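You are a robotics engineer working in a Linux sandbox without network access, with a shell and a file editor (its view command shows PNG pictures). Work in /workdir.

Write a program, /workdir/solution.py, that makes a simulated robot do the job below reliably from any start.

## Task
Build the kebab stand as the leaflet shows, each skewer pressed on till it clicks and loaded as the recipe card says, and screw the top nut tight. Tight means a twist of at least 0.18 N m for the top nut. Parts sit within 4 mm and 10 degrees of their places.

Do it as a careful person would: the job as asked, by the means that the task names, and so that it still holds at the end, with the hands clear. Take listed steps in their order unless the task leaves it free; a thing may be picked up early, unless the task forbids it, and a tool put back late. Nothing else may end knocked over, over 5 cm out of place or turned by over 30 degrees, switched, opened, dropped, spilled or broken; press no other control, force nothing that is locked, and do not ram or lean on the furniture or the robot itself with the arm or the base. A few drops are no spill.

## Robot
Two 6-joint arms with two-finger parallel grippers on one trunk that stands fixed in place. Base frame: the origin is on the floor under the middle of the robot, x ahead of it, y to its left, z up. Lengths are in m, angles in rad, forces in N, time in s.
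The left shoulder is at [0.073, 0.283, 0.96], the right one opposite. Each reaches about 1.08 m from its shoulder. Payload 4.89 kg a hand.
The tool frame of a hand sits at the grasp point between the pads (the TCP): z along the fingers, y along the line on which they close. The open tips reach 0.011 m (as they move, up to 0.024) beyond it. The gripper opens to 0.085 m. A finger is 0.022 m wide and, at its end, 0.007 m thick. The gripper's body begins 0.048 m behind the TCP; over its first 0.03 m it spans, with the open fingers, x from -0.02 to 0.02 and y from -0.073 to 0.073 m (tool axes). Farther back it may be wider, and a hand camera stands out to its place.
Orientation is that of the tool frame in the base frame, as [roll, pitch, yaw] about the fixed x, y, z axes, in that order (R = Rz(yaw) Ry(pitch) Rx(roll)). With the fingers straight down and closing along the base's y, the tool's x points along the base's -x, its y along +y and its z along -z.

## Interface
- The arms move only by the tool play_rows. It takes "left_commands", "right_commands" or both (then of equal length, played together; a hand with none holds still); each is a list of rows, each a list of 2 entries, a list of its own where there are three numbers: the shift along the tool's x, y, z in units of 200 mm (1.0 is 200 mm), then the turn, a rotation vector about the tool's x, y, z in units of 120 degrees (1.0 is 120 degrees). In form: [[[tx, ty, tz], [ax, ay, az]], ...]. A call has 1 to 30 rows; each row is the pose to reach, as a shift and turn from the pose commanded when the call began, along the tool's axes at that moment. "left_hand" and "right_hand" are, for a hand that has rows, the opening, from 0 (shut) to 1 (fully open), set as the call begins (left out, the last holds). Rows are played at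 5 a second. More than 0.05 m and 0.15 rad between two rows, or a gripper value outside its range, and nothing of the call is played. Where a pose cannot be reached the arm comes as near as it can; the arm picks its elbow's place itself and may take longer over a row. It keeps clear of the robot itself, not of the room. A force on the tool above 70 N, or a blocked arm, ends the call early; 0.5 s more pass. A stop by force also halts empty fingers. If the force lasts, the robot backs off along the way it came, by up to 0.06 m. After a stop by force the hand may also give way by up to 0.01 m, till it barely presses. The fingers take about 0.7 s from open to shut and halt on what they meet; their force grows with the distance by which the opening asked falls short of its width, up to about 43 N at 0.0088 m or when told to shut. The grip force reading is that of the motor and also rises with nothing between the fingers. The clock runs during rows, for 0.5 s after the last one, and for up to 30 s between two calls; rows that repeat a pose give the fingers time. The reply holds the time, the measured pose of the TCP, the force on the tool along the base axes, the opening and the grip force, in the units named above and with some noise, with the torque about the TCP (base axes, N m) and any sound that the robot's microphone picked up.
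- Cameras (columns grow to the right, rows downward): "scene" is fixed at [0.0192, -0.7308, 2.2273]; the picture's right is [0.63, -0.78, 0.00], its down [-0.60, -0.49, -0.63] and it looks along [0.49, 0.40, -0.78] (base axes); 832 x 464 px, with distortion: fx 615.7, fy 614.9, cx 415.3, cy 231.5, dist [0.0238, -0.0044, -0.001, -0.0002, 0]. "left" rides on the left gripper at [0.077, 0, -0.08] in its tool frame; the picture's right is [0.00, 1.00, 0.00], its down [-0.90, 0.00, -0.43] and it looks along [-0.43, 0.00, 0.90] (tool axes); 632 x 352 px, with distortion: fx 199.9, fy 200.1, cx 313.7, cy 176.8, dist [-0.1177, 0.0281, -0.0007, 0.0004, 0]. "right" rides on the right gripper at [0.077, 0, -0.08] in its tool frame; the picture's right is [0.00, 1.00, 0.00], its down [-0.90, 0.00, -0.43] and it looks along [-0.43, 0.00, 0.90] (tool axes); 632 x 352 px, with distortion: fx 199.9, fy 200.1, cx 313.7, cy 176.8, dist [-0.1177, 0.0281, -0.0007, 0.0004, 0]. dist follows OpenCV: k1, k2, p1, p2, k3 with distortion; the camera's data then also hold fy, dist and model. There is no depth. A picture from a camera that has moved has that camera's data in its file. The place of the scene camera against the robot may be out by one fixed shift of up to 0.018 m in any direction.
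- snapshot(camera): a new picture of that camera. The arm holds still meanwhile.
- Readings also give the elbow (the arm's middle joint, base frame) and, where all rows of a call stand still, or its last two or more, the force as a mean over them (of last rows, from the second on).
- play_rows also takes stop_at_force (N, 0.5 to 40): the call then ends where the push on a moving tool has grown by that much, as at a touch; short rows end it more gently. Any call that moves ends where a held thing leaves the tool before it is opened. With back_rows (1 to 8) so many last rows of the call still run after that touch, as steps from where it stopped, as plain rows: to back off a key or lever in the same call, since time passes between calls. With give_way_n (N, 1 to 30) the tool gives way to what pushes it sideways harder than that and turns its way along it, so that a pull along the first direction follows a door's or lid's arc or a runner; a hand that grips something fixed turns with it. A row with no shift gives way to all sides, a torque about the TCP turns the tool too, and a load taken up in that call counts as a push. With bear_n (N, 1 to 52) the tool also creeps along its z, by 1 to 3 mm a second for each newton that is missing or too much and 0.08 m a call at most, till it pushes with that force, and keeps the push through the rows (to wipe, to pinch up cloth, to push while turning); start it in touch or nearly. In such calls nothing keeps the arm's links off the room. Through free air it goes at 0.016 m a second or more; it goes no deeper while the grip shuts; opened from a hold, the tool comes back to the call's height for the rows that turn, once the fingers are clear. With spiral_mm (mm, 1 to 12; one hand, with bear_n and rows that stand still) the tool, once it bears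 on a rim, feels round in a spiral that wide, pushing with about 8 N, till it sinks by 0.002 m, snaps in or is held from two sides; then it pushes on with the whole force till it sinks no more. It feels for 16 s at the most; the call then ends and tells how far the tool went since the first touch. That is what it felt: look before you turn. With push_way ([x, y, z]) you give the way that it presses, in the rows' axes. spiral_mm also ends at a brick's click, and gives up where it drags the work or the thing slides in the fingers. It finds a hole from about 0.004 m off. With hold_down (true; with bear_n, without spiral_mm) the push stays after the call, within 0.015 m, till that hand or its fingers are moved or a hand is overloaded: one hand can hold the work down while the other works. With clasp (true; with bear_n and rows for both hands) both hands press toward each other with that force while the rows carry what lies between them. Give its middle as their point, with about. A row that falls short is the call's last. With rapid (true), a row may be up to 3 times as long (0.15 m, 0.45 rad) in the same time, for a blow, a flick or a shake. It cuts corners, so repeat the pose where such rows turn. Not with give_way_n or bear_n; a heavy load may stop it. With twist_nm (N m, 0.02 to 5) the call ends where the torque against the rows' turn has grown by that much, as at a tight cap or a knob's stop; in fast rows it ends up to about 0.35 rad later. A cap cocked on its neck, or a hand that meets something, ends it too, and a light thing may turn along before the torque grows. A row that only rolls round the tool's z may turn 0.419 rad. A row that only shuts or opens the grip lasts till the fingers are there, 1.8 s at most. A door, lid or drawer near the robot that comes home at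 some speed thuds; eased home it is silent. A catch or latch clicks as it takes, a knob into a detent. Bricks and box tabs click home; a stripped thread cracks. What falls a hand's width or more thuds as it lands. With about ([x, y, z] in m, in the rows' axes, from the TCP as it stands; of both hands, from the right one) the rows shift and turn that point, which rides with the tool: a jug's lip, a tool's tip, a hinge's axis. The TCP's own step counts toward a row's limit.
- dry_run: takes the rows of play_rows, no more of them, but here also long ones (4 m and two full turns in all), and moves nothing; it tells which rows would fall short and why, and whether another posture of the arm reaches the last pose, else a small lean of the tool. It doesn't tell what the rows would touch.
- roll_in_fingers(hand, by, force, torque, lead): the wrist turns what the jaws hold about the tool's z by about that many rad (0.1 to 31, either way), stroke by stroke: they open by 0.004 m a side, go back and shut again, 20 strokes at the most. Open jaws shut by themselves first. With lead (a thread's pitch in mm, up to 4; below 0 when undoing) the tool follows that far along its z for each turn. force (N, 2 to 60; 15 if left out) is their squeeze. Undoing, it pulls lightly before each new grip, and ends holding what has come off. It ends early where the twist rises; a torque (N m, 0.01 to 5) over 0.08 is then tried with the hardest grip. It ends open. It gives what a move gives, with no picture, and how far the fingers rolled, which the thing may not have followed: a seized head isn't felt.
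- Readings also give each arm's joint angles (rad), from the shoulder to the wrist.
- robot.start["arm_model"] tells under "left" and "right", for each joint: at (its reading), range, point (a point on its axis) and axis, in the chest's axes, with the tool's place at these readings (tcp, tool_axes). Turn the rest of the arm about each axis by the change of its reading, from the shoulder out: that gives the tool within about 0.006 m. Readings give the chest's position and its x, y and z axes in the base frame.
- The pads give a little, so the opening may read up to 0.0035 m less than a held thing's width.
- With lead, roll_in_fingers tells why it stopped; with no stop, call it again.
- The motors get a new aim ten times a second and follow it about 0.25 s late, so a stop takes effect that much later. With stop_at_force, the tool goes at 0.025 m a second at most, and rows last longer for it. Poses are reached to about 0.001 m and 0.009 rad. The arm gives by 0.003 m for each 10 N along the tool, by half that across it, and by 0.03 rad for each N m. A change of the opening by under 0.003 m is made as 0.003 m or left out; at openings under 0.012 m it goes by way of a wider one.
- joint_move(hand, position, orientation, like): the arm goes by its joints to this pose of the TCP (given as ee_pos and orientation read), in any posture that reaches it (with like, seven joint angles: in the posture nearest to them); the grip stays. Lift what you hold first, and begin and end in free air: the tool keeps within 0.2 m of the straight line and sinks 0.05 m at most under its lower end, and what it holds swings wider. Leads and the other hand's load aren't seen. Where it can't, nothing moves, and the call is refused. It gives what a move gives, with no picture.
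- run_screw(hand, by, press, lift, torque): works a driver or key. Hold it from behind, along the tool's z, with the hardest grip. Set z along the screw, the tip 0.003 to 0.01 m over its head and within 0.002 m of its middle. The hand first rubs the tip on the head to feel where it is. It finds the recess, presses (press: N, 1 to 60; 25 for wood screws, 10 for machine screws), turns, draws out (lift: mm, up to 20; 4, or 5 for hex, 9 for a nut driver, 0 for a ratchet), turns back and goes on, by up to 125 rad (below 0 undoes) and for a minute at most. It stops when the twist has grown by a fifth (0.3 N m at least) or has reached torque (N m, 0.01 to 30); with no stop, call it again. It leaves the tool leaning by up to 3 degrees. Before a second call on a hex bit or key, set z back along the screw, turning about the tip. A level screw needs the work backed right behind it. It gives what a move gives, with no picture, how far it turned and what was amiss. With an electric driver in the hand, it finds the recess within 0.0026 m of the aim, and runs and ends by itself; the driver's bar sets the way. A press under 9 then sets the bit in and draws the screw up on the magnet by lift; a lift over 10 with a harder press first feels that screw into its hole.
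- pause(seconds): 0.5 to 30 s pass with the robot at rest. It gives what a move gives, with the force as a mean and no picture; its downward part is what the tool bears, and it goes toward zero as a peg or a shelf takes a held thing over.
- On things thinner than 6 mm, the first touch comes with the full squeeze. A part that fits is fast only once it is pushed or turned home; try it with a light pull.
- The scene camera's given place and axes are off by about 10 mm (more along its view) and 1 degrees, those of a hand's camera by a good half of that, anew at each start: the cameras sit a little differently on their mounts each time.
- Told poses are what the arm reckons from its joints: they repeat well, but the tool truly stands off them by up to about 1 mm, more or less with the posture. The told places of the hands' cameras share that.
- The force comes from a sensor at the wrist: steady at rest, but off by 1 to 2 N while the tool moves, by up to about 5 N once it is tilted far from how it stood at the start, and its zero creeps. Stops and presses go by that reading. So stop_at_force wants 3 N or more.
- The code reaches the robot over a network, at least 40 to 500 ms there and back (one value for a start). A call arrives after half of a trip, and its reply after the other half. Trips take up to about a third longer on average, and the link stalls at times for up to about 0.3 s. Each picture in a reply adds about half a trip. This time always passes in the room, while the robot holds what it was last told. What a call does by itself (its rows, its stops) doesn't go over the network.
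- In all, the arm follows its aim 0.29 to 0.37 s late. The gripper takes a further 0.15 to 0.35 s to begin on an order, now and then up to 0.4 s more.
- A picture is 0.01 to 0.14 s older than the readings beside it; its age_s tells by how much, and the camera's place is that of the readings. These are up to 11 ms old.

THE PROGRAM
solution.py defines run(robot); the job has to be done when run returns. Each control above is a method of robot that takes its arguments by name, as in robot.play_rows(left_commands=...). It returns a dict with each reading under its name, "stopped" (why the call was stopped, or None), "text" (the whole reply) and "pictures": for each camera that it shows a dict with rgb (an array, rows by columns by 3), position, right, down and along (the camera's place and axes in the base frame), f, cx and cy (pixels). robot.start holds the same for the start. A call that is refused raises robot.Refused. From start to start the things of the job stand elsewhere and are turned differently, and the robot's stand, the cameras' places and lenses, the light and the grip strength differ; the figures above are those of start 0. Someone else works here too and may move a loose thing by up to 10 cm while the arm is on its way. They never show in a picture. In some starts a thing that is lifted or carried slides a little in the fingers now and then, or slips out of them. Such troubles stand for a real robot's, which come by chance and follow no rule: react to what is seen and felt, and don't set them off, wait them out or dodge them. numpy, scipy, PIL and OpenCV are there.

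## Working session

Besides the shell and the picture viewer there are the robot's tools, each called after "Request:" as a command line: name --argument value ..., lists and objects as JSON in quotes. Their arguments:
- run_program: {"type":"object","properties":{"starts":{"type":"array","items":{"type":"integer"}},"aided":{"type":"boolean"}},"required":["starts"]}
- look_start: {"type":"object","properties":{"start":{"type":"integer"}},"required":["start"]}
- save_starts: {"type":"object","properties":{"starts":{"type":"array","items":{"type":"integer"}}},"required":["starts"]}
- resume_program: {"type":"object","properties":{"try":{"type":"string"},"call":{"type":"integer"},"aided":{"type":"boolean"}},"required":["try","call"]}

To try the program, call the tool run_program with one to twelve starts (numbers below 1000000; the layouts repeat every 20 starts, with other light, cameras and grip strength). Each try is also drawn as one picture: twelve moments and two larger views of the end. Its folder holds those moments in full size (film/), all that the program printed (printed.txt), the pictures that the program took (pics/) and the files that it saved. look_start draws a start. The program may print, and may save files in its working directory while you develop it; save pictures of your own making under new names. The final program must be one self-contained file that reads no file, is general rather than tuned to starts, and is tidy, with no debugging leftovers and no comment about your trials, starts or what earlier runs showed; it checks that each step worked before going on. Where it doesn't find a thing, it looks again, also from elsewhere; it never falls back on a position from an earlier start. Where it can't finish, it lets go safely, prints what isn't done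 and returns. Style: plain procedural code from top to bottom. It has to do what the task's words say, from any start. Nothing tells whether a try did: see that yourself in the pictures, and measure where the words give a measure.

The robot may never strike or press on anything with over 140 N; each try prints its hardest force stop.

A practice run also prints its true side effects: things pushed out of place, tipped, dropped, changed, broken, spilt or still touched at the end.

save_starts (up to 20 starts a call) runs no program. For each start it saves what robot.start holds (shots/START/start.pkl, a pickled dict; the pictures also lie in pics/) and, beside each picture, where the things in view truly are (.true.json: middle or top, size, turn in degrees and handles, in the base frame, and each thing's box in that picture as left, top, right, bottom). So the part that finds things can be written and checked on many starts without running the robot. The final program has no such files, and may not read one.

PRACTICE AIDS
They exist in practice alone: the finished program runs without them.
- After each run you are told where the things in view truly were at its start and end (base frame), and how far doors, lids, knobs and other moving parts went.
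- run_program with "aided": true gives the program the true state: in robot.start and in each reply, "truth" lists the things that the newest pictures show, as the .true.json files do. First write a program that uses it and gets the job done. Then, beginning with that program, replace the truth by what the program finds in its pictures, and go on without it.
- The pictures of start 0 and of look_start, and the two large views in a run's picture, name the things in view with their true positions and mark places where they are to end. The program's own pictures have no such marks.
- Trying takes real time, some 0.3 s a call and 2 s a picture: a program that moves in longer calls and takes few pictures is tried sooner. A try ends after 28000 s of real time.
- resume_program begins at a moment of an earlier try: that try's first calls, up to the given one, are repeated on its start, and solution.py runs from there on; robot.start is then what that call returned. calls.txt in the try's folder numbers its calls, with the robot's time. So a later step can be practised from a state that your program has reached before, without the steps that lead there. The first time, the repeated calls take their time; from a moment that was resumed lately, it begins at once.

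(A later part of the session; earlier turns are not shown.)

```bash
cd /workdir && ls && wc -l src/*.py && cat build.sh && cat src/a_head.py && cat src/c_plan.py
```

```text
build.sh
dev
pics
runs
shots
solution.py
src
src_020
start0
  113 src/a_head.py
  502 src/b_vision.py
  303 src/c_plan.py
  210 src/d_fallen.py
  121 src/d_move.py
  127 src/e_survey.py
  429 src/f_steps.py
 1805 total
#!/bin/bash
# usage: build.sh [dev [extra.py]]
cd /workdir; cat src/[a-y]_*.py > solution.py
if [ "$1" = dev ]; then cat dev/tail.py >> solution.py; [ -n "$2" ] && cat dev/$2 >> solution.py; fi
python3 -c "import ast;ast.parse(open('/workdir/solution.py').read())" && wc -l solution.py
"""Build the kebab stand: skewers, four layers of food, holder, butter cup and top nut.

Only the hand cameras are used. A hand's pose is [x, y, z, yaw, tilt]: the tool points straight down at
tilt 0, and leans about its closing axis otherwise. A thing's pose is the 4x4 frame of the middle of its
underside. Lengths are in m, angles in rad.
"""
import heapq
import itertools
from types import SimpleNamespace

import cv2
import numpy as np
from scipy import ndimage
from scipy.optimize import least_squares
from scipy.spatial.distance import cdist
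from scipy.spatial.transform import Rotation

# ---------------------------------------------------------------- the workplace and the parts

SIDE = {"right": -1, "left": 1}
TABLE, BOARD = 0.740, 0.748                 # heights of the table top and the cutting board
BOARD_HALF = (0.15, 0.13)                   # half the board's length and width
RACK_FLOOR, PAN_FLOOR = 0.745, 0.744        # where a skewer's foot stands in the rack, and the stand's pan
TABLE_COLOUR = np.array([0.298, 0.386, 0.5])
WORK_AREA = (0.50, 1.24, -0.80, 0.70)       # x from, x to, y from, y to
SIGN_LEAN, SIGN_HEIGHT = 0.5, 0.27          # leaflet and recipe card: set-back per height, and height

FOODS = ("corn", "onion", "courgette", "tomato")
SIZE = {  # radius, height
    "corn": (0.024, 0.026), "onion": (0.0225, 0.017), "courgette": (0.0205, 0.019), "tomato": (0.020, 0.022),
    "skewer": (0.011, 0.132), "holder": (0.012, 0.018), "cup": (0.027, 0.022), "nut": (0.017, 0.028),
    "stand": (0.091, 0.172), "rack": (0.075, 0.015), "board": (0.195, 0.008),
}
USUAL_LEAN = 0.3                            # of a piece that lies across the board's edge
HOLE_SHADE = 0.0006                         # how far under a piece's top its hole looks darkest
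PEG_RADIUS = 0.052
PEG_ANGLES = np.radians([210, 90, -30])     # LEFT, BACK and RIGHT on the card, counted from the handle
PEG_TOP, PEG_SEAT, FOOT_HEIGHT = 0.760, 0.750, 0.018
COLLAR_TOP, POST_TOP = 0.860, 0.912
POST_PARTS = ("holder", "cup", "nut")
THREAD_PITCH = 0.001
ATTEMPTS = 8                                # for each step of the job

UP = np.array([0.0, 0.0, 1.0])
NO_BALLS = np.zeros((0, 4))                 # bodies are modelled as balls: x, y, z, radius
job = SimpleNamespace()


class Trouble(Exception):
    """A step did not work out; it may be tried again."""


# ---------------------------------------------------------------- geometry

def wrap(angle, period=2 * np.pi):
    return (angle + period / 2) % period - period / 2


def heading(angle):
    angle = np.asarray(angle, float)
    return np.stack([np.cos(angle), np.sin(angle), np.zeros_like(angle)], -1)


def frame(position, yaw=0.0):
    result = np.eye(4)
    result[:3, :3] = Rotation.from_rotvec(UP * yaw).as_matrix()
    result[:3, 3] = position
    return result


def yaw_of(pose):
    return np.arctan2(pose[1, 0], pose[0, 0])


def lean_of(pose):
    return np.arccos(np.clip(pose[2, 2], -1, 1))


def apply(pose, points):
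    return np.asarray(points) @ pose[:3, :3].T + pose[:3, 3]


def tool_frames(poses):
    """4x4 frames of the tool for one or many hand poses."""
    poses = np.asarray(poses, float)
    ahead, tilt = heading(poses[..., 3]), poses[..., 4, None]
    result = np.zeros(poses.shape[:-1] + (4, 4))
    result[..., :3, 0] = -np.cos(tilt) * ahead - np.sin(tilt) * UP
    result[..., :3, 1] = heading(poses[..., 3] + np.pi / 2)
    result[..., :3, 2] = np.sin(tilt) * ahead - np.cos(tilt) * UP
    result[..., :3, 3] = poses[..., :3]
    result[..., 3, 3] = 1
    return result


def finger_reach(width):
    return 0.024 - 0.013 * ((width - 0.012) / 0.073) ** 2


def gripper_boxes(width):
    """Low and high corners of boxes round the half of the hand on the tool's +y side."""
    tip, pad = finger_reach(width), width / 2
    boxes = np.array([
        [-0.011, pad, tip - 0.012, 0.011, pad + 0.009, tip],
        [-0.011, pad, -0.020, 0.011, pad + 0.014, tip - 0.012],
        [-0.020, max(pad - 0.012, 0.006), -0.048, 0.020, pad + 0.032, -0.017],
        [-0.020, -0.01, -0.100, 0.020, 0.073, -0.048],
        [-0.038, -0.01, -0.140, 0.038, 0.040, -0.080],
        [-0.056, -0.01, -0.122, -0.030, 0.018, -0.078],
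        [0.057, -0.01, -0.120, 0.099, 0.018, -0.078],
        [0.030, -0.01, -0.130, 0.072, 0.018, -0.098]])
    return boxes[:, :3], boxes[:, 3:]



# ---------------------------------------------------------------- room for the arm

GRIP = {  # height of the grip on the thing, its depth beyond the TCP, the thing's width there, opening to hold with
    "skewer": (0.112, 0.0, 0.005, 0.0), "holder": (0.015, 0.015, 0.024, 0.0),
    "cup": (0.010, 0.015, 0.054, 0.048), "nut": (0.017, 0.015, 0.033, 0.0),
    "corn": (0.010, 0.015, 0.048, 0.043), "onion": (0.011, 0.015, 0.045, 0.040),
    "courgette": (0.011, 0.015, 0.041, 0.036), "tomato": (0.011, 0.015, 0.040, 0.034),
}
PLAY = 0.014                                # how much wider than a thing the fingers open for it
HOVER = 0.055                               # how far over a grip the hand stops to look
PARKED = {hand: np.array([0.5, 0.5 * side, 1.05, 0.0, 0.0]) for hand, side in SIDE.items()}


def row_of_balls(start, end, radius):
    count = 2 + int(np.linalg.norm(np.subtract(end, start)) / max(radius, 0.005))
    return np.insert(np.linspace(start, end, count), 3, radius, 1)


def ring_of_balls(ring, height, radius):
    count = 2 + int(2 * np.pi * ring / max(1.3 * radius, 0.007))
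    return np.insert(ring * heading(np.arange(count) * 2 * np.pi / count) + height * UP, 3, radius, 1)


def balls_of(kind, pose):
    """Balls that make up a thing at this pose."""
    radius, height = SIZE[kind]
    if kind == "stand":
        parts = [ring_of_balls(0.089, 0.016, 0.005), row_of_balls((0.1, 0, 0.012), (0.14, 0, 0.012), 0.014),
                 row_of_balls((0, 0, 0), (0, 0, height - 0.003), 0.003), [(0, 0, COLLAR_TOP - TABLE - 0.004, 0.009)],
                 np.insert(PEG_RADIUS * heading(PEG_ANGLES) + (PEG_TOP - TABLE - 0.005) * UP, 3, 0.005, 1)]
    elif kind == "rack":
        parts = [row_of_balls((-0.068, y, 0.007), (0.068, y, 0.007), 0.009) for y in (-0.018, 0.018)]
    elif kind == "skewer":
        parts = [row_of_balls((0, 0, 0.02), (0, 0, height - 0.003), 0.003), [(0, 0, 0.011, radius)]]
    elif kind == "holder":
        parts = [row_of_balls((0, 0, 0.002), 0.057 * heading(step * 2 * np.pi / 3), 0.004) for step in range(3)]
        parts.append([(0, 0, 0.009, radius)])
    else:
        parts = [ring_of_balls(radius - 0.006, level, 0.006) for level in (0.006, height - 0.006)]
        parts.append([(0, 0, height / 2, height / 2)])
    balls = np.concatenate(parts)
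    return np.column_stack([apply(pose, balls[:, :3]), balls[:, 3]])


def sign_balls():
    """Balls along the faces of the signs, which lean back and may overhang to the side."""
    parts = []
    for height in np.arange(0.005, SIGN_HEIGHT, 0.02):
        foot = ndimage.minimum_filter1d(job.signs[:, 0], 1 + 2 * int(0.2 * height / CELL))
        face = np.broadcast_arrays(foot + SIGN_LEAN * height + 0.016, job.signs[:, 1], TABLE + height - 0.007, 0.016)
        parts.append(np.column_stack(face)[::9])
    return np.concatenate(parts)


def obstacles(without=None):
    things = [thing for thing in job.things if thing is not without and thing is not job.held]
    return np.concatenate([sign_balls()] + [balls_of(thing.kind, thing.pose) for thing in things])


def arm_layout(hand, poses):
    """For each hand pose, how much reach the arm has to spare, and points along its wrist and forearm."""
    tools = tool_frames(poses)
    along, shoulder = tools[:, :3, 2], job.shoulder[hand]
    wrist = tools[:, :3, 3] - 0.242 * along
    distance = np.linalg.norm((wrist - shoulder)[:, :2], axis=1)
    azimuth = np.arctan2(*(wrist - shoulder)[:, 1::-1].T) + SIDE[hand] * np.arcsin(np.minimum(0.134 / distance, 1))
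    across = heading(azimuth + np.pi / 2)
    link = np.cross(along, across)
    link /= np.linalg.norm(link, axis=1, keepdims=True)
    knuckle = wrist - 0.1 * link
    forearm_end = knuckle + SIDE[hand] * 0.134 * across
    span = np.linalg.norm(forearm_end - shoulder, axis=1, keepdims=True)
    back = (shoulder - forearm_end) / span
    bend = np.arccos(np.clip((span ** 2 + 0.392 ** 2 - 0.425 ** 2) / (2 * 0.392 * span), -1, 1))
    forearm = np.cos(bend) * back + np.sin(bend) * np.cross(across, back)
    roll = np.arctan2(np.sum(link * tools[:, :3, 1], 1), -np.sum(link * tools[:, :3, 0], 1))
    roll = poses[:, 3] - azimuth + wrap(-roll - poses[:, 3] + azimuth)
    spare = [0.808 - span[:, 0], span[:, 0] - 0.25, 0.1 * (2.95 - abs(roll)), SIDE[hand] * poses[:, 1] + 0.33]
    points = [wrist + 0.06 * along, wrist + 0.03 * along, (knuckle + forearm_end) / 2]
    points += [wrist - length * link for length in (0, 0.04, 0.08, 0.115)]
    points += [forearm_end + length * forearm for length in (0, 0.05, 0.1, 0.15, 0.2, 0.25)]
    return np.min(spare, 0), np.stack(points, 1)


def clearance(hand, poses, width, balls, load=NO_BALLS, overreach=0.0):
    """For each hand pose, the room round the hand, the arm and the load (in the tool's frame); -1 if out of reach."""
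    spare, arm = arm_layout(hand, poses)
    reached, room = spare > -overreach, np.full(len(poses), -1.0)
    if not reached.any():
        return room
    tools, arm = tool_frames(poses[reached]), arm[reached]
    low, high = gripper_boxes(width)
    corners = np.where(np.array(list(itertools.product((0, 1), repeat=3)))[:, None], low, high).reshape(-1, 3)
    corners = np.concatenate([corners, corners * [1, -1, 1], load[:, :3] - load[:, 3:] * [0, 0, 0.5]])
    outer = np.einsum("pij,cj->pci", tools[:, :3, :3], corners) + tools[:, None, :3, 3]
    tall = balls[balls[:, 2] > arm[..., 2].min() - 0.12]
    to_arm = (cdist(arm.reshape(-1, 3), tall[:, :3]) - tall[:, 3]).reshape(len(arm), -1).min(1, initial=1)
    gaps = [4 * (outer[..., 2] - floor_under(outer)).min(1), (np.minimum(to_arm, arm[..., 2].min(1) - BOARD) - 0.048) / 2]
    near = balls[cdist(tools[:, :3, 3] - 0.05 * tools[:, :3, 2], balls[:, :3]).min(0) < 0.16 + load[:, 2].max(initial=0)]
    local = np.einsum("pbi,pij->pbj", near[:, :3] - tools[:, None, :3, 3], tools[:, :3, :3]).astype(np.float32)
    for ball in load:
        gaps.append((np.linalg.norm(local - ball[:3], axis=-1) - near[:, 3]).min(1, initial=1) - ball[3])
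    local[..., 1] = abs(local[..., 1])
    for box in zip(low, high):
        gaps.append((np.linalg.norm(local - local.clip(*box), axis=-1) - near[:, 3]).min(1, initial=1))
    room[reached] = np.min(gaps, 0)
    return room


def between(start, end, step=0.009):
    """Evenly spaced hand poses from one to the other."""
    return np.linspace(start, end, 2 + int(way_length(start, end) / step))


def way_length(start, end):
    change = np.subtract(end, start)
    return np.hypot(np.linalg.norm(change[..., :3], axis=-1), 0.15 * np.linalg.norm(change[..., 3:], axis=-1))


def plan_way(hand, start, goal, width, load):
    """The corners of a short way with room to spare from one hand pose to another."""
    balls, nodes = obstacles(), [start, goal]
    for end, other in ((start, goal), (goal, start)):
        inward = np.arctan2(*(job.shoulder[hand] - end[:3])[1::-1])
        shifts = [np.zeros(3)] + [back * heading(inward + turn) for back in (0.04, 0.1, 0.2) for turn in (-0.8, 0, 0.8)]
        for rise, shift, source in itertools.product((0.0, 0.03, 0.07, 0.12, 0.19), shifts, (end, other)):
            nodes.append([*(end[:3] + rise * UP + shift), *source[3:]])
    nodes = np.array(nodes)
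    overreach = max(0.002 - arm_layout(hand, nodes[:1])[0][0], 0.004)
    room = clearance(hand, nodes, width, balls, load, overreach)

    def wanted(poses, margin):
        near_ends = [room[end] - 0.002 + 5 * margin * way_length(poses, nodes[end]) for end in (0, 1)]
        return np.minimum(np.minimum(near_ends[0], np.maximum(near_ends[1], 0.0)), margin).clip(min(room[0] - 0.002, 0))

    def clear(poses, margin):
        return np.all(clearance(hand, poses, width, balls, load, overreach) >= wanted(poses, margin))

    def over_table(poses):
        return not len(load) or table_margin(poses).min() > min(0.05, table_margin(nodes[:2]).min() - 0.005)

    for margin in (0.025, 0.012, 0.004):
        open_nodes = set(np.flatnonzero((room > wanted(nodes, margin)) & (nodes[:, 2] < 1.15))) | {0, 1}
        queue = [(0.0, 0.0, [0])]
        for _ in range(20000):
            if not queue:
                break
            _, length, route = heapq.heappop(queue)
            if route[-1] not in open_nodes:
                continue
            poses = between(nodes[route[-2:][0]], nodes[route[-1]])
            if not over_table(poses) or not clear(poses, margin):
                continue
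            if route[-1] == 1:
                return nodes[route[1:]]
            open_nodes.remove(route[-1])
            for index in open_nodes:
                total = length + way_length(nodes[route[-1]], nodes[index]) + 0.05
                heapq.heappush(queue, (total + 2 * way_length(nodes[index], goal), total, route + [index]))
    raise Trouble(f"the {hand} hand has no clear way to where it has to go")


# ---------------------------------------------------------------- choosing how to take a thing

TILTS = np.radians([0, -5, 5, -10, -15, 10, -20, -25, 15, -32, -39, -46])
YAWS = np.radians(np.arange(-210, 211, 10))
STROKE = np.pi / 3                          # the nut is turned by whole flats


def grip_poses(kind, places, yaws, tilt):
    """Hand poses that hold a thing which stands at these places, as [place, yaw, 5]."""
    height, depth = GRIP[kind][:2]
    poses = np.zeros((len(places), len(yaws), 5))
    poses[..., 3], poses[..., 4] = yaws, tilt
    poses[..., :3] = np.array(places)[:, None] + (height + 0.008 * abs(np.sin(tilt)) * (depth > 0)) * UP
    poses[..., :3] -= depth * tool_frames(poses)[..., :3, 2]
    return poses


def way_down_costs(hand, kind, poses, balls, least=0.002):
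    """The cost of coming down through grip poses as far as each of them; infinite where there is no room."""
    room = np.minimum(*[clearance(hand, poses.reshape(-1, 5), GRIP[kind][2] + play, balls) for play in (0, PLAY)])
    room = np.minimum.accumulate(room.reshape(poses.shape[:2]))
    return np.where(room > least, 2 * np.maximum(1 - room / 0.014, 0) ** 2 + 0.05 * abs(poses[..., 3]), np.inf)


def pick_options(hand, thing, tilt, balls):
    """The grips on a thing, one for each yaw, and their costs."""
    place, yaws = middle_of(thing), YAWS
    leaning = lean_of(thing.pose) > 0.1
    place[2] = BOARD - 0.002 if leaning else thing.pose[2, 3]
    if thing.kind == "nut":
        yaws = wrap(yaw_of(thing.pose) + STROKE / 2, STROKE) + STROKE * np.arange(-3, 4)
    poses = grip_poses(thing.kind, place + np.outer([HOVER, HOVER / 2, 0], UP), yaws, tilt)
    costs = way_down_costs(hand, thing.kind, poses, balls)[-1]
    costs += 2 * leaning * np.sin(yaws - yaw_of(thing.pose)) ** 2
    costs += 0.5 * (thing.kind == "holder") * (1 - np.cos(3 * (yaws + np.pi - yaw_of(thing.pose))))
    return poses[-1], costs


def place_options(hand, kind, goal, yaws, tilt, balls):
    """For each yaw, the best height at which to let go of a thing at its goal, and the cost."""
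    heights = np.linspace(goal.hover, goal.release[0], 2 + int((goal.hover - goal.release[0]) / 0.011))
    places = [(*goal.place, height) for height in heights]
    costs = way_down_costs(hand, kind, grip_poses(kind, places, yaws, tilt), balls)
    costs += np.where(heights > goal.release[1] + 1e-6, np.inf, 20 * (heights - heights[-1]))[:, None]
    if kind == "nut":
        costs += way_down_costs(hand, kind, grip_poses(kind, places, yaws - STROKE, tilt), balls)
    if goal.on_stand:
        eyes = np.append(goal.place, TABLE) - 0.077 * heading(yaws)
        costs += 3 * np.linalg.norm(eyes - job.stand.pose[:3, 3], axis=1)
        costs += 0.25 * (1 + np.cos(yaws - yaw_of(job.stand.pose)))
    return heights[costs.argmin(0)], costs.min(0)


def plan_carry(thing, goal, hands=SIDE):
    """The cheapest way to take a thing and bring it to a goal with one hand, or None."""
    balls, best = obstacles(thing), SimpleNamespace(cost=np.inf)
    for tilt, hand in itertools.product(TILTS, hands):
        cost = max(4 * tilt, -2 * tilt) + 0.1 * (hand != job.hand) - 0.5 * SIDE[hand] * (thing.pose[1, 3] + goal.place[1])
        if cost > best.cost:
            continue
        grips, pick_costs = pick_options(hand, thing, tilt, balls)
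        if np.isinf(pick_costs).all():
            continue
        yaws = YAWS
        if thing.kind == "holder" and goal.on_stand:
            yaws = YAWS + wrap(goal.yaw - yaw_of(thing.pose), YAWS[1] - YAWS[0])
        releases, place_costs = place_options(hand, thing.kind, goal, yaws, tilt, balls)
        turns = yaws - grips[:, 3, None]
        costs = cost + pick_costs[:, None] + place_costs + 0.1 * abs(turns)
        if thing.kind == "holder" and goal.on_stand:
            costs[abs(wrap(turns - goal.yaw + yaw_of(thing.pose), 2 * np.pi / 3)) > 0.01] = np.inf
        pick, place = np.unravel_index(costs.argmin(), costs.shape)
        if costs.min() < best.cost:
            best = SimpleNamespace(cost=costs.min(), hand=hand, grip=grips[pick], yaw=yaws[place], tilt=tilt,
                                   release=releases[place], goal=goal)
    return best if best.cost < np.inf else None


def stack(peg):
    """What is on a peg, or with None on the post, from the bottom up."""
    things = [thing for thing in job.things if thing.placed and thing.peg == peg and thing is not job.stand]
    return sorted(things, key=lambda thing: thing.pose[2, 3])


def stand_goal(kind, peg=None):
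    """Where a thing goes on the stand, and its heights: over its rod, at the rod's end, when let go, and seated."""
    place, yaw = job.stand.pose[:2, 3], yaw_of(job.stand.pose) + PEG_ANGLES[0]
    if peg is not None:
        place = apply(job.stand.pose, PEG_RADIUS * heading(PEG_ANGLES[peg]))[:2]
    if kind == "skewer":
        entry, seat = PEG_TOP, PEG_SEAT
    elif kind in FOODS:
        entry = PEG_SEAT + SIZE["skewer"][1]
        seat = PEG_SEAT + FOOT_HEIGHT + sum(SIZE[thing.kind][1] for thing in stack(peg)[1:])
    else:
        entry = POST_TOP
        seat = COLLAR_TOP + sum(SIZE[part][1] for part in POST_PARTS[:POST_PARTS.index(kind)])
    release = np.maximum(seat + 0.008, (0.81, entry - 0.035)) if kind in FOODS else (seat, seat)
    return SimpleNamespace(place=place, yaw=yaw, hover=entry + (0.05 if kind == "skewer" else 0.015), entry=entry,
                           release=release, seat=seat, on_stand=True, peg=peg)


def free_spots(thing):
    """Goals on the flat table or board with room all round them, those near the stand and the robot first."""
    spots = ground_grid(0.02, 0.76).reshape(-1, 3)
    balls, radius = obstacles(thing), 0.06 if thing.kind in ("holder", "skewer") else SIZE[thing.kind][0]
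    room = (cdist(spots, balls[:, :3]) - balls[:, 3]).min(1) - radius
    edge = board_distance(spots)
    free = (room > 0.02) & (table_margin(spots) > radius + 0.025) & (sign_margin(spots) > 0.08)
    free &= (edge > radius + 0.01) | (edge < -radius - 0.005) & (thing.kind != "skewer")
    free &= np.linalg.norm(spots[:, :2] - job.stand.pose[:2, 3], axis=1) > 0.12
    cost = np.linalg.norm(spots - [0.7, 0.05, 0.76], axis=1) + 0.5 * np.linalg.norm(spots - thing.pose[:3, 3], axis=1)
    goals = []
    for index in np.argsort(cost - 4 * np.minimum(room, 0.05)):
        if free[index] and all(np.linalg.norm(spots[index, :2] - goal.place) > 0.05 for goal in goals):
            level = BOARD if edge[index] < 0 else TABLE
            goals.append(SimpleNamespace(place=spots[index, :2], hover=level + 0.04, release=(level, level),
                                         seat=level, on_stand=False))
    return goals


def plan_step(pieces, goal):
    """Which of these things to take and how: straight to the goal, or to a spot from where that is easier."""
    options = [(plan_carry(thing, goal), thing) for thing in pieces if lean_of(thing.pose) < 0.1]
    options = [(plan.cost, plan, thing) for plan, thing in options if plan]
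    if not any(cost < 2.4 for cost, _, _ in options) and pieces[0].kind != "skewer":
        for thing in pieces:
            pose = thing.pose
            for spot in free_spots(thing)[:10]:
                plan = plan_carry(thing, spot)
                thing.pose = frame([*spot.place, spot.seat], yaw_of(pose))
                onward = plan and plan_carry(thing, goal)
                thing.pose = pose
                if onward:
                    options.append((plan.cost + onward.cost + 0.5, plan, thing))
                    break
    if not options:
        raise Trouble(f"no hand can bring the {pieces[0].kind} to its place")
    return min(options, key=lambda option: option[0])[1:]
```

```bash
cd /workdir && cat src/d_move.py && cat dev/x5.py && cat dev/k2.py
```

```text
# ---------------------------------------------------------------- moving

def note(reply):
    """Keep the newest readings."""
    for hand, side in SIDE.items():
        tool = frame(reply[f"{hand}_ee_pos"])
        tool[:3, :3] = Rotation.from_euler("xyz", reply[f"{hand}_orientation"]).as_matrix()
        joints = reply[f"{hand}_joint angles"]
        rolled = side * (joints[6] - joints[0])
        yaw = rolled + wrap(np.arctan2(-tool[0, 1], tool[1, 1]) - rolled)
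        job.tool[hand], job.width[hand] = tool, reply[f"{hand}_gripper_width"]
        job.pose[hand] = np.array([*tool[:3, 3], yaw, np.arctan2(-tool[2, 0], -tool[2, 2])])
    job.reply, job.clicked = reply, job.clicked or "snap" in str(reply.get("heard"))


def send(hand, tools, **options):
    """Send the tool through these frames. Tells why the call ended early, if it did."""
    steps = np.linalg.inv(job.tool[hand]) @ tools
    turns = Rotation.from_matrix(steps[:, :3, :3]).as_rotvec() / np.radians(120)
    rows = np.stack([steps[:, :3, 3] / 0.2, turns], 1).round(6).tolist()
    try:
        note(job.robot.play_rows(**{f"{hand}_commands": rows}, **options))
    except job.robot.Refused as refusal:
        raise Trouble(f"the robot refused a move: {refusal}")
    return job.reply["stopped"]


def wait(hand, rows=3):
    send(hand, np.array([job.tool[hand]] * rows))


def grips(hand, kind):
    """Whether the fingers feel a thing of this kind between them."""
    width, force = GRIP[kind][2], job.reply[f"{hand}_gripper_force"]
    return max(width - 0.006, 0.002) < job.width[hand] < width + 0.004 and force > 1.5


def play(hand, tools, **options):
    """Send the tool through these frames. Tells whether a touch or a twist has ended the call early."""
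    stopped = send(hand, tools, **options)
    if stopped and "left the tool" in stopped:
        wait(hand, 6)
        stopped = None
        if job.held and grips(hand, job.held.kind):
            raise Trouble(f"the {job.held.kind} has shifted in the {hand} hand")
    if job.held and not grips(hand, job.held.kind):
        kind, job.held = job.held.kind, None
        job.dropped.add(kind)
        raise Trouble(f"the {kind} slipped out of the {hand} hand")
    if stopped and not options.keys() & {"stop_at_force", "twist_nm", "bear_n"}:
        raise Trouble(f"the {hand} arm was stopped: {stopped}")
    return bool(stopped)


def eased(count):
    """The shares of a way that rows have covered if they start and end softly, and one row at rest."""
    share = np.append(np.arange(1, count + 1) / count, 1.0)
    return share ** 2 * (3 - 2 * share)


def move(hand, goal):
    """Go straight to a hand pose."""
    change = goal - job.pose[hand]
    count = 2 + int(max(np.linalg.norm(change[:3]) / 0.03, np.linalg.norm(change[3:]) / 0.09))
    legs = 1 + count // 27
    for end in np.linspace(job.pose[hand], goal, legs + 1)[1:]:
        start = job.pose[hand]
        play(hand, tool_frames(start + np.outer(eased(1 + count // legs), end - start)))
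    if way_length(job.pose[hand], goal) > 0.012:
        raise Trouble(f"the {hand} hand did not get where it was sent")


def shift(hand, offset):
    """Move the hand by this much without turning it. An arm that was pressing on something needs a second go."""
    goal = job.tool[hand][:3, 3] + offset
    for _ in range(3):
        shares = eased(1 + int(np.linalg.norm(offset) / 0.015))
        play(hand, np.array([frame(share * offset) for share in shares]) @ job.tool[hand])
        offset = goal - job.tool[hand][:3, 3]
        if np.linalg.norm(offset) < 0.003:
            return
    raise Trouble(f"the {hand} hand did not get where it was sent")


def rise_to(hand, height):
    """Go straight up to this height, or as far as the arm reaches."""
    rises = np.arange(0, height - job.pose[hand][2] + 0.002, 0.002)
    spare = arm_layout(hand, job.pose[hand] + np.outer(rises, [0, 0, 1, 0, 0]))[0]
    if np.any(spare > -0.006):
        shift(hand, rises[spare > -0.006][-1] * UP)


def lower(hand, depth, step, force=4):
    """Lower the hand by this much, in rows of this length. Tells whether it touched something on the way."""
    depths = np.linspace(0, depth, min(2 + int(abs(depth) / step), 30))[1:]
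    return play(hand, np.array([frame(-down * UP) for down in depths]) @ job.tool[hand], stop_at_force=force)


def set_opening(hand, width):
    play(hand, job.tool[hand][None], **{f"{hand}_hand": min(width / 0.085, 1.0)})


def downward(hand):
    """The way straight down, in the tool's axes."""
    return (-job.tool[hand][2, :3]).tolist()


def travel(hand, goal):
    """Take a clear way to a hand pose; the other hand goes out of the way first."""
    if hand != job.hand:
        travel(job.hand, PARKED[job.hand])
        job.hand = hand
    load = balls_of(job.held.kind, job.grasp) if job.held else NO_BALLS
    for corner in plan_way(hand, job.pose[hand], goal, job.width[hand], load):
        move(hand, corner)


def look(hand):
    return make_view(hand, job.robot.snapshot(camera=hand)["pictures"][hand], job.tool[hand], job.width[hand])
import json as _json
_rng = np.random.default_rng()
def _tomato(hand, place):
    tr = job.robot.snapshot(camera=hand).get('truth') or []
    tr = [t for t in tr if _kind(t) == 'tomato' and np.linalg.norm(np.subtract(t['centre'][:2], place[:2])) < 0.02]
    return tr[0] if tr else None
def _read(hand):
    r = job.reply; return [r[hand + '_gripper_width'], r[hand + '_gripper_force'], *r[hand + '_wrist_force'], *r[hand + '_ee_pos'], r['clock'], str(r.get('heard') or ''), (r['stopped'] or '')[:30]]
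def _trial():
    return dict(dz=_rng.uniform(-0.002, 0.007), dy=_rng.uniform(-0.0015, 0.0015), dx=_rng.uniform(-0.002, 0.002), turn=_rng.uniform(-0.3, 0.3),
                cmd=float(_rng.choice([0.034, 0.0355, 0.037])), mode=str(_rng.choice(['one', 'rows', 'rise'])), start=float(_rng.choice([0.046, 0.054, 0.062])))
def _run(robot):
    prepare(robot); travel('right', PARKED['right']); persist(survey); out = open('trials.jsonl', 'w'); res = []
    for n, thing in enumerate(loose('tomato')):
        if lean_of(thing.pose) > 0.1: continue
        opts = [(c.min() + 2 * abs(t), h, p[c.argmin()]) for h in SIDE for t in TILTS[:8] for p, c in [pick_options(h, thing, t, obstacles(thing))]]
        cost, hand, planned = min(opts, key=lambda o: o[0])
        if cost > 5: continue
        try:
            travel(hand, planned + [0, 0, HOVER, 0, 0]); set_opening(hand, 0.054); place = thing.pose[:3, 3].copy(); t = _tomato(hand, place)
            for k in range(_N):
                p = _trial()
                if t: place[:2] = t['centre'][:2]
                yaw = planned[3] + p['turn']
                aim = grip_poses('tomato', [place + p['dz'] * UP + p['dx'] * heading(yaw) + p['dy'] * heading(yaw + np.pi / 2)], [yaw], planned[4])[0, 0]
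                send(hand, tool_frames(job.pose[hand] + np.outer(eased(7), aim - job.pose[hand])), **{hand + '_hand': p['start'] / 0.085}); a = _read(hand)
                tools = {'one': job.tool[hand][None], 'rows': np.array([job.tool[hand]] * 2), 'rise': np.array([frame(z * UP) for z in (0, 0.0005, 0.001, 0.0015)]) @ job.tool[hand]}[p['mode']]
                send(hand, tools, **{hand + '_hand': p['cmd'] / 0.085}); b = _read(hand); wait(hand); c = _read(hand)
                send(hand, job.tool[hand][None], **{hand + '_hand': 0.05 / 0.085}); t0, t = t, _tomato(hand, place)
                bad = c[1] < 0.6
                _print(_json.dumps(dict(p, n=n, k=k, call=_D.n, hand=hand, yaw=yaw, tilt=planned[4], base=place[2], a=a, b=b, c=c, t0=t0, t=t, bad=bad)), file=out, flush=True)
                if bad and p['cmd'] < 0.036: break
            res.append(str(k)); back_off()
        except Trouble as e: print('Trouble', e); back_off()
    _D.res = ' '.join(res)
def _verdict(robot): return _D.res
_N = 45
import json,glob,sys,numpy as np
T=[]
for f in sorted(glob.glob('/workdir/runs/%s_*/trials.jsonl'%sys.argv[1])):
    for l in open(f): T.append(dict(json.loads(l),run=f.split('start')[1].split('/')[0]))
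def show(t): print(t['run'],t['n'],t['k'],t['hand'][0],'dz %.1f dy %.1f dx %.1f cmd %.1f from %.0f %s rel %.0f tilt %.0f'%(t['dz']*1e3,t['dy']*1e3,t['dx']*1e3,t['cmd']*1e3,t['start']*1e3,t['mode'],(np.degrees(t['yaw'])-(t['t0'] or {'yaw':0})['yaw'])%180,np.degrees(t['tilt'])),'|',*['%.1f,%.1f,Fz%.1f'%(r[0]*1e3,r[1],r[4]-t['a'][4]) for r in (t['b'],t['c'])],t['b'][-2],t['c'][-2],t['t'] and t['t']['size'],'BAD'*t['bad'])
if __name__=='__main__':
    seen={}
    for t in T:
        key=(t['run'],t['n']); odd=t['bad'] or max(t['b'][1],t['c'][1])>14 or t['b'][-1] or t['c'][-1]
        if odd and seen.get(key,0)<2: show(t); seen[key]=seen.get(key,0)+1
    print(len(T))
```

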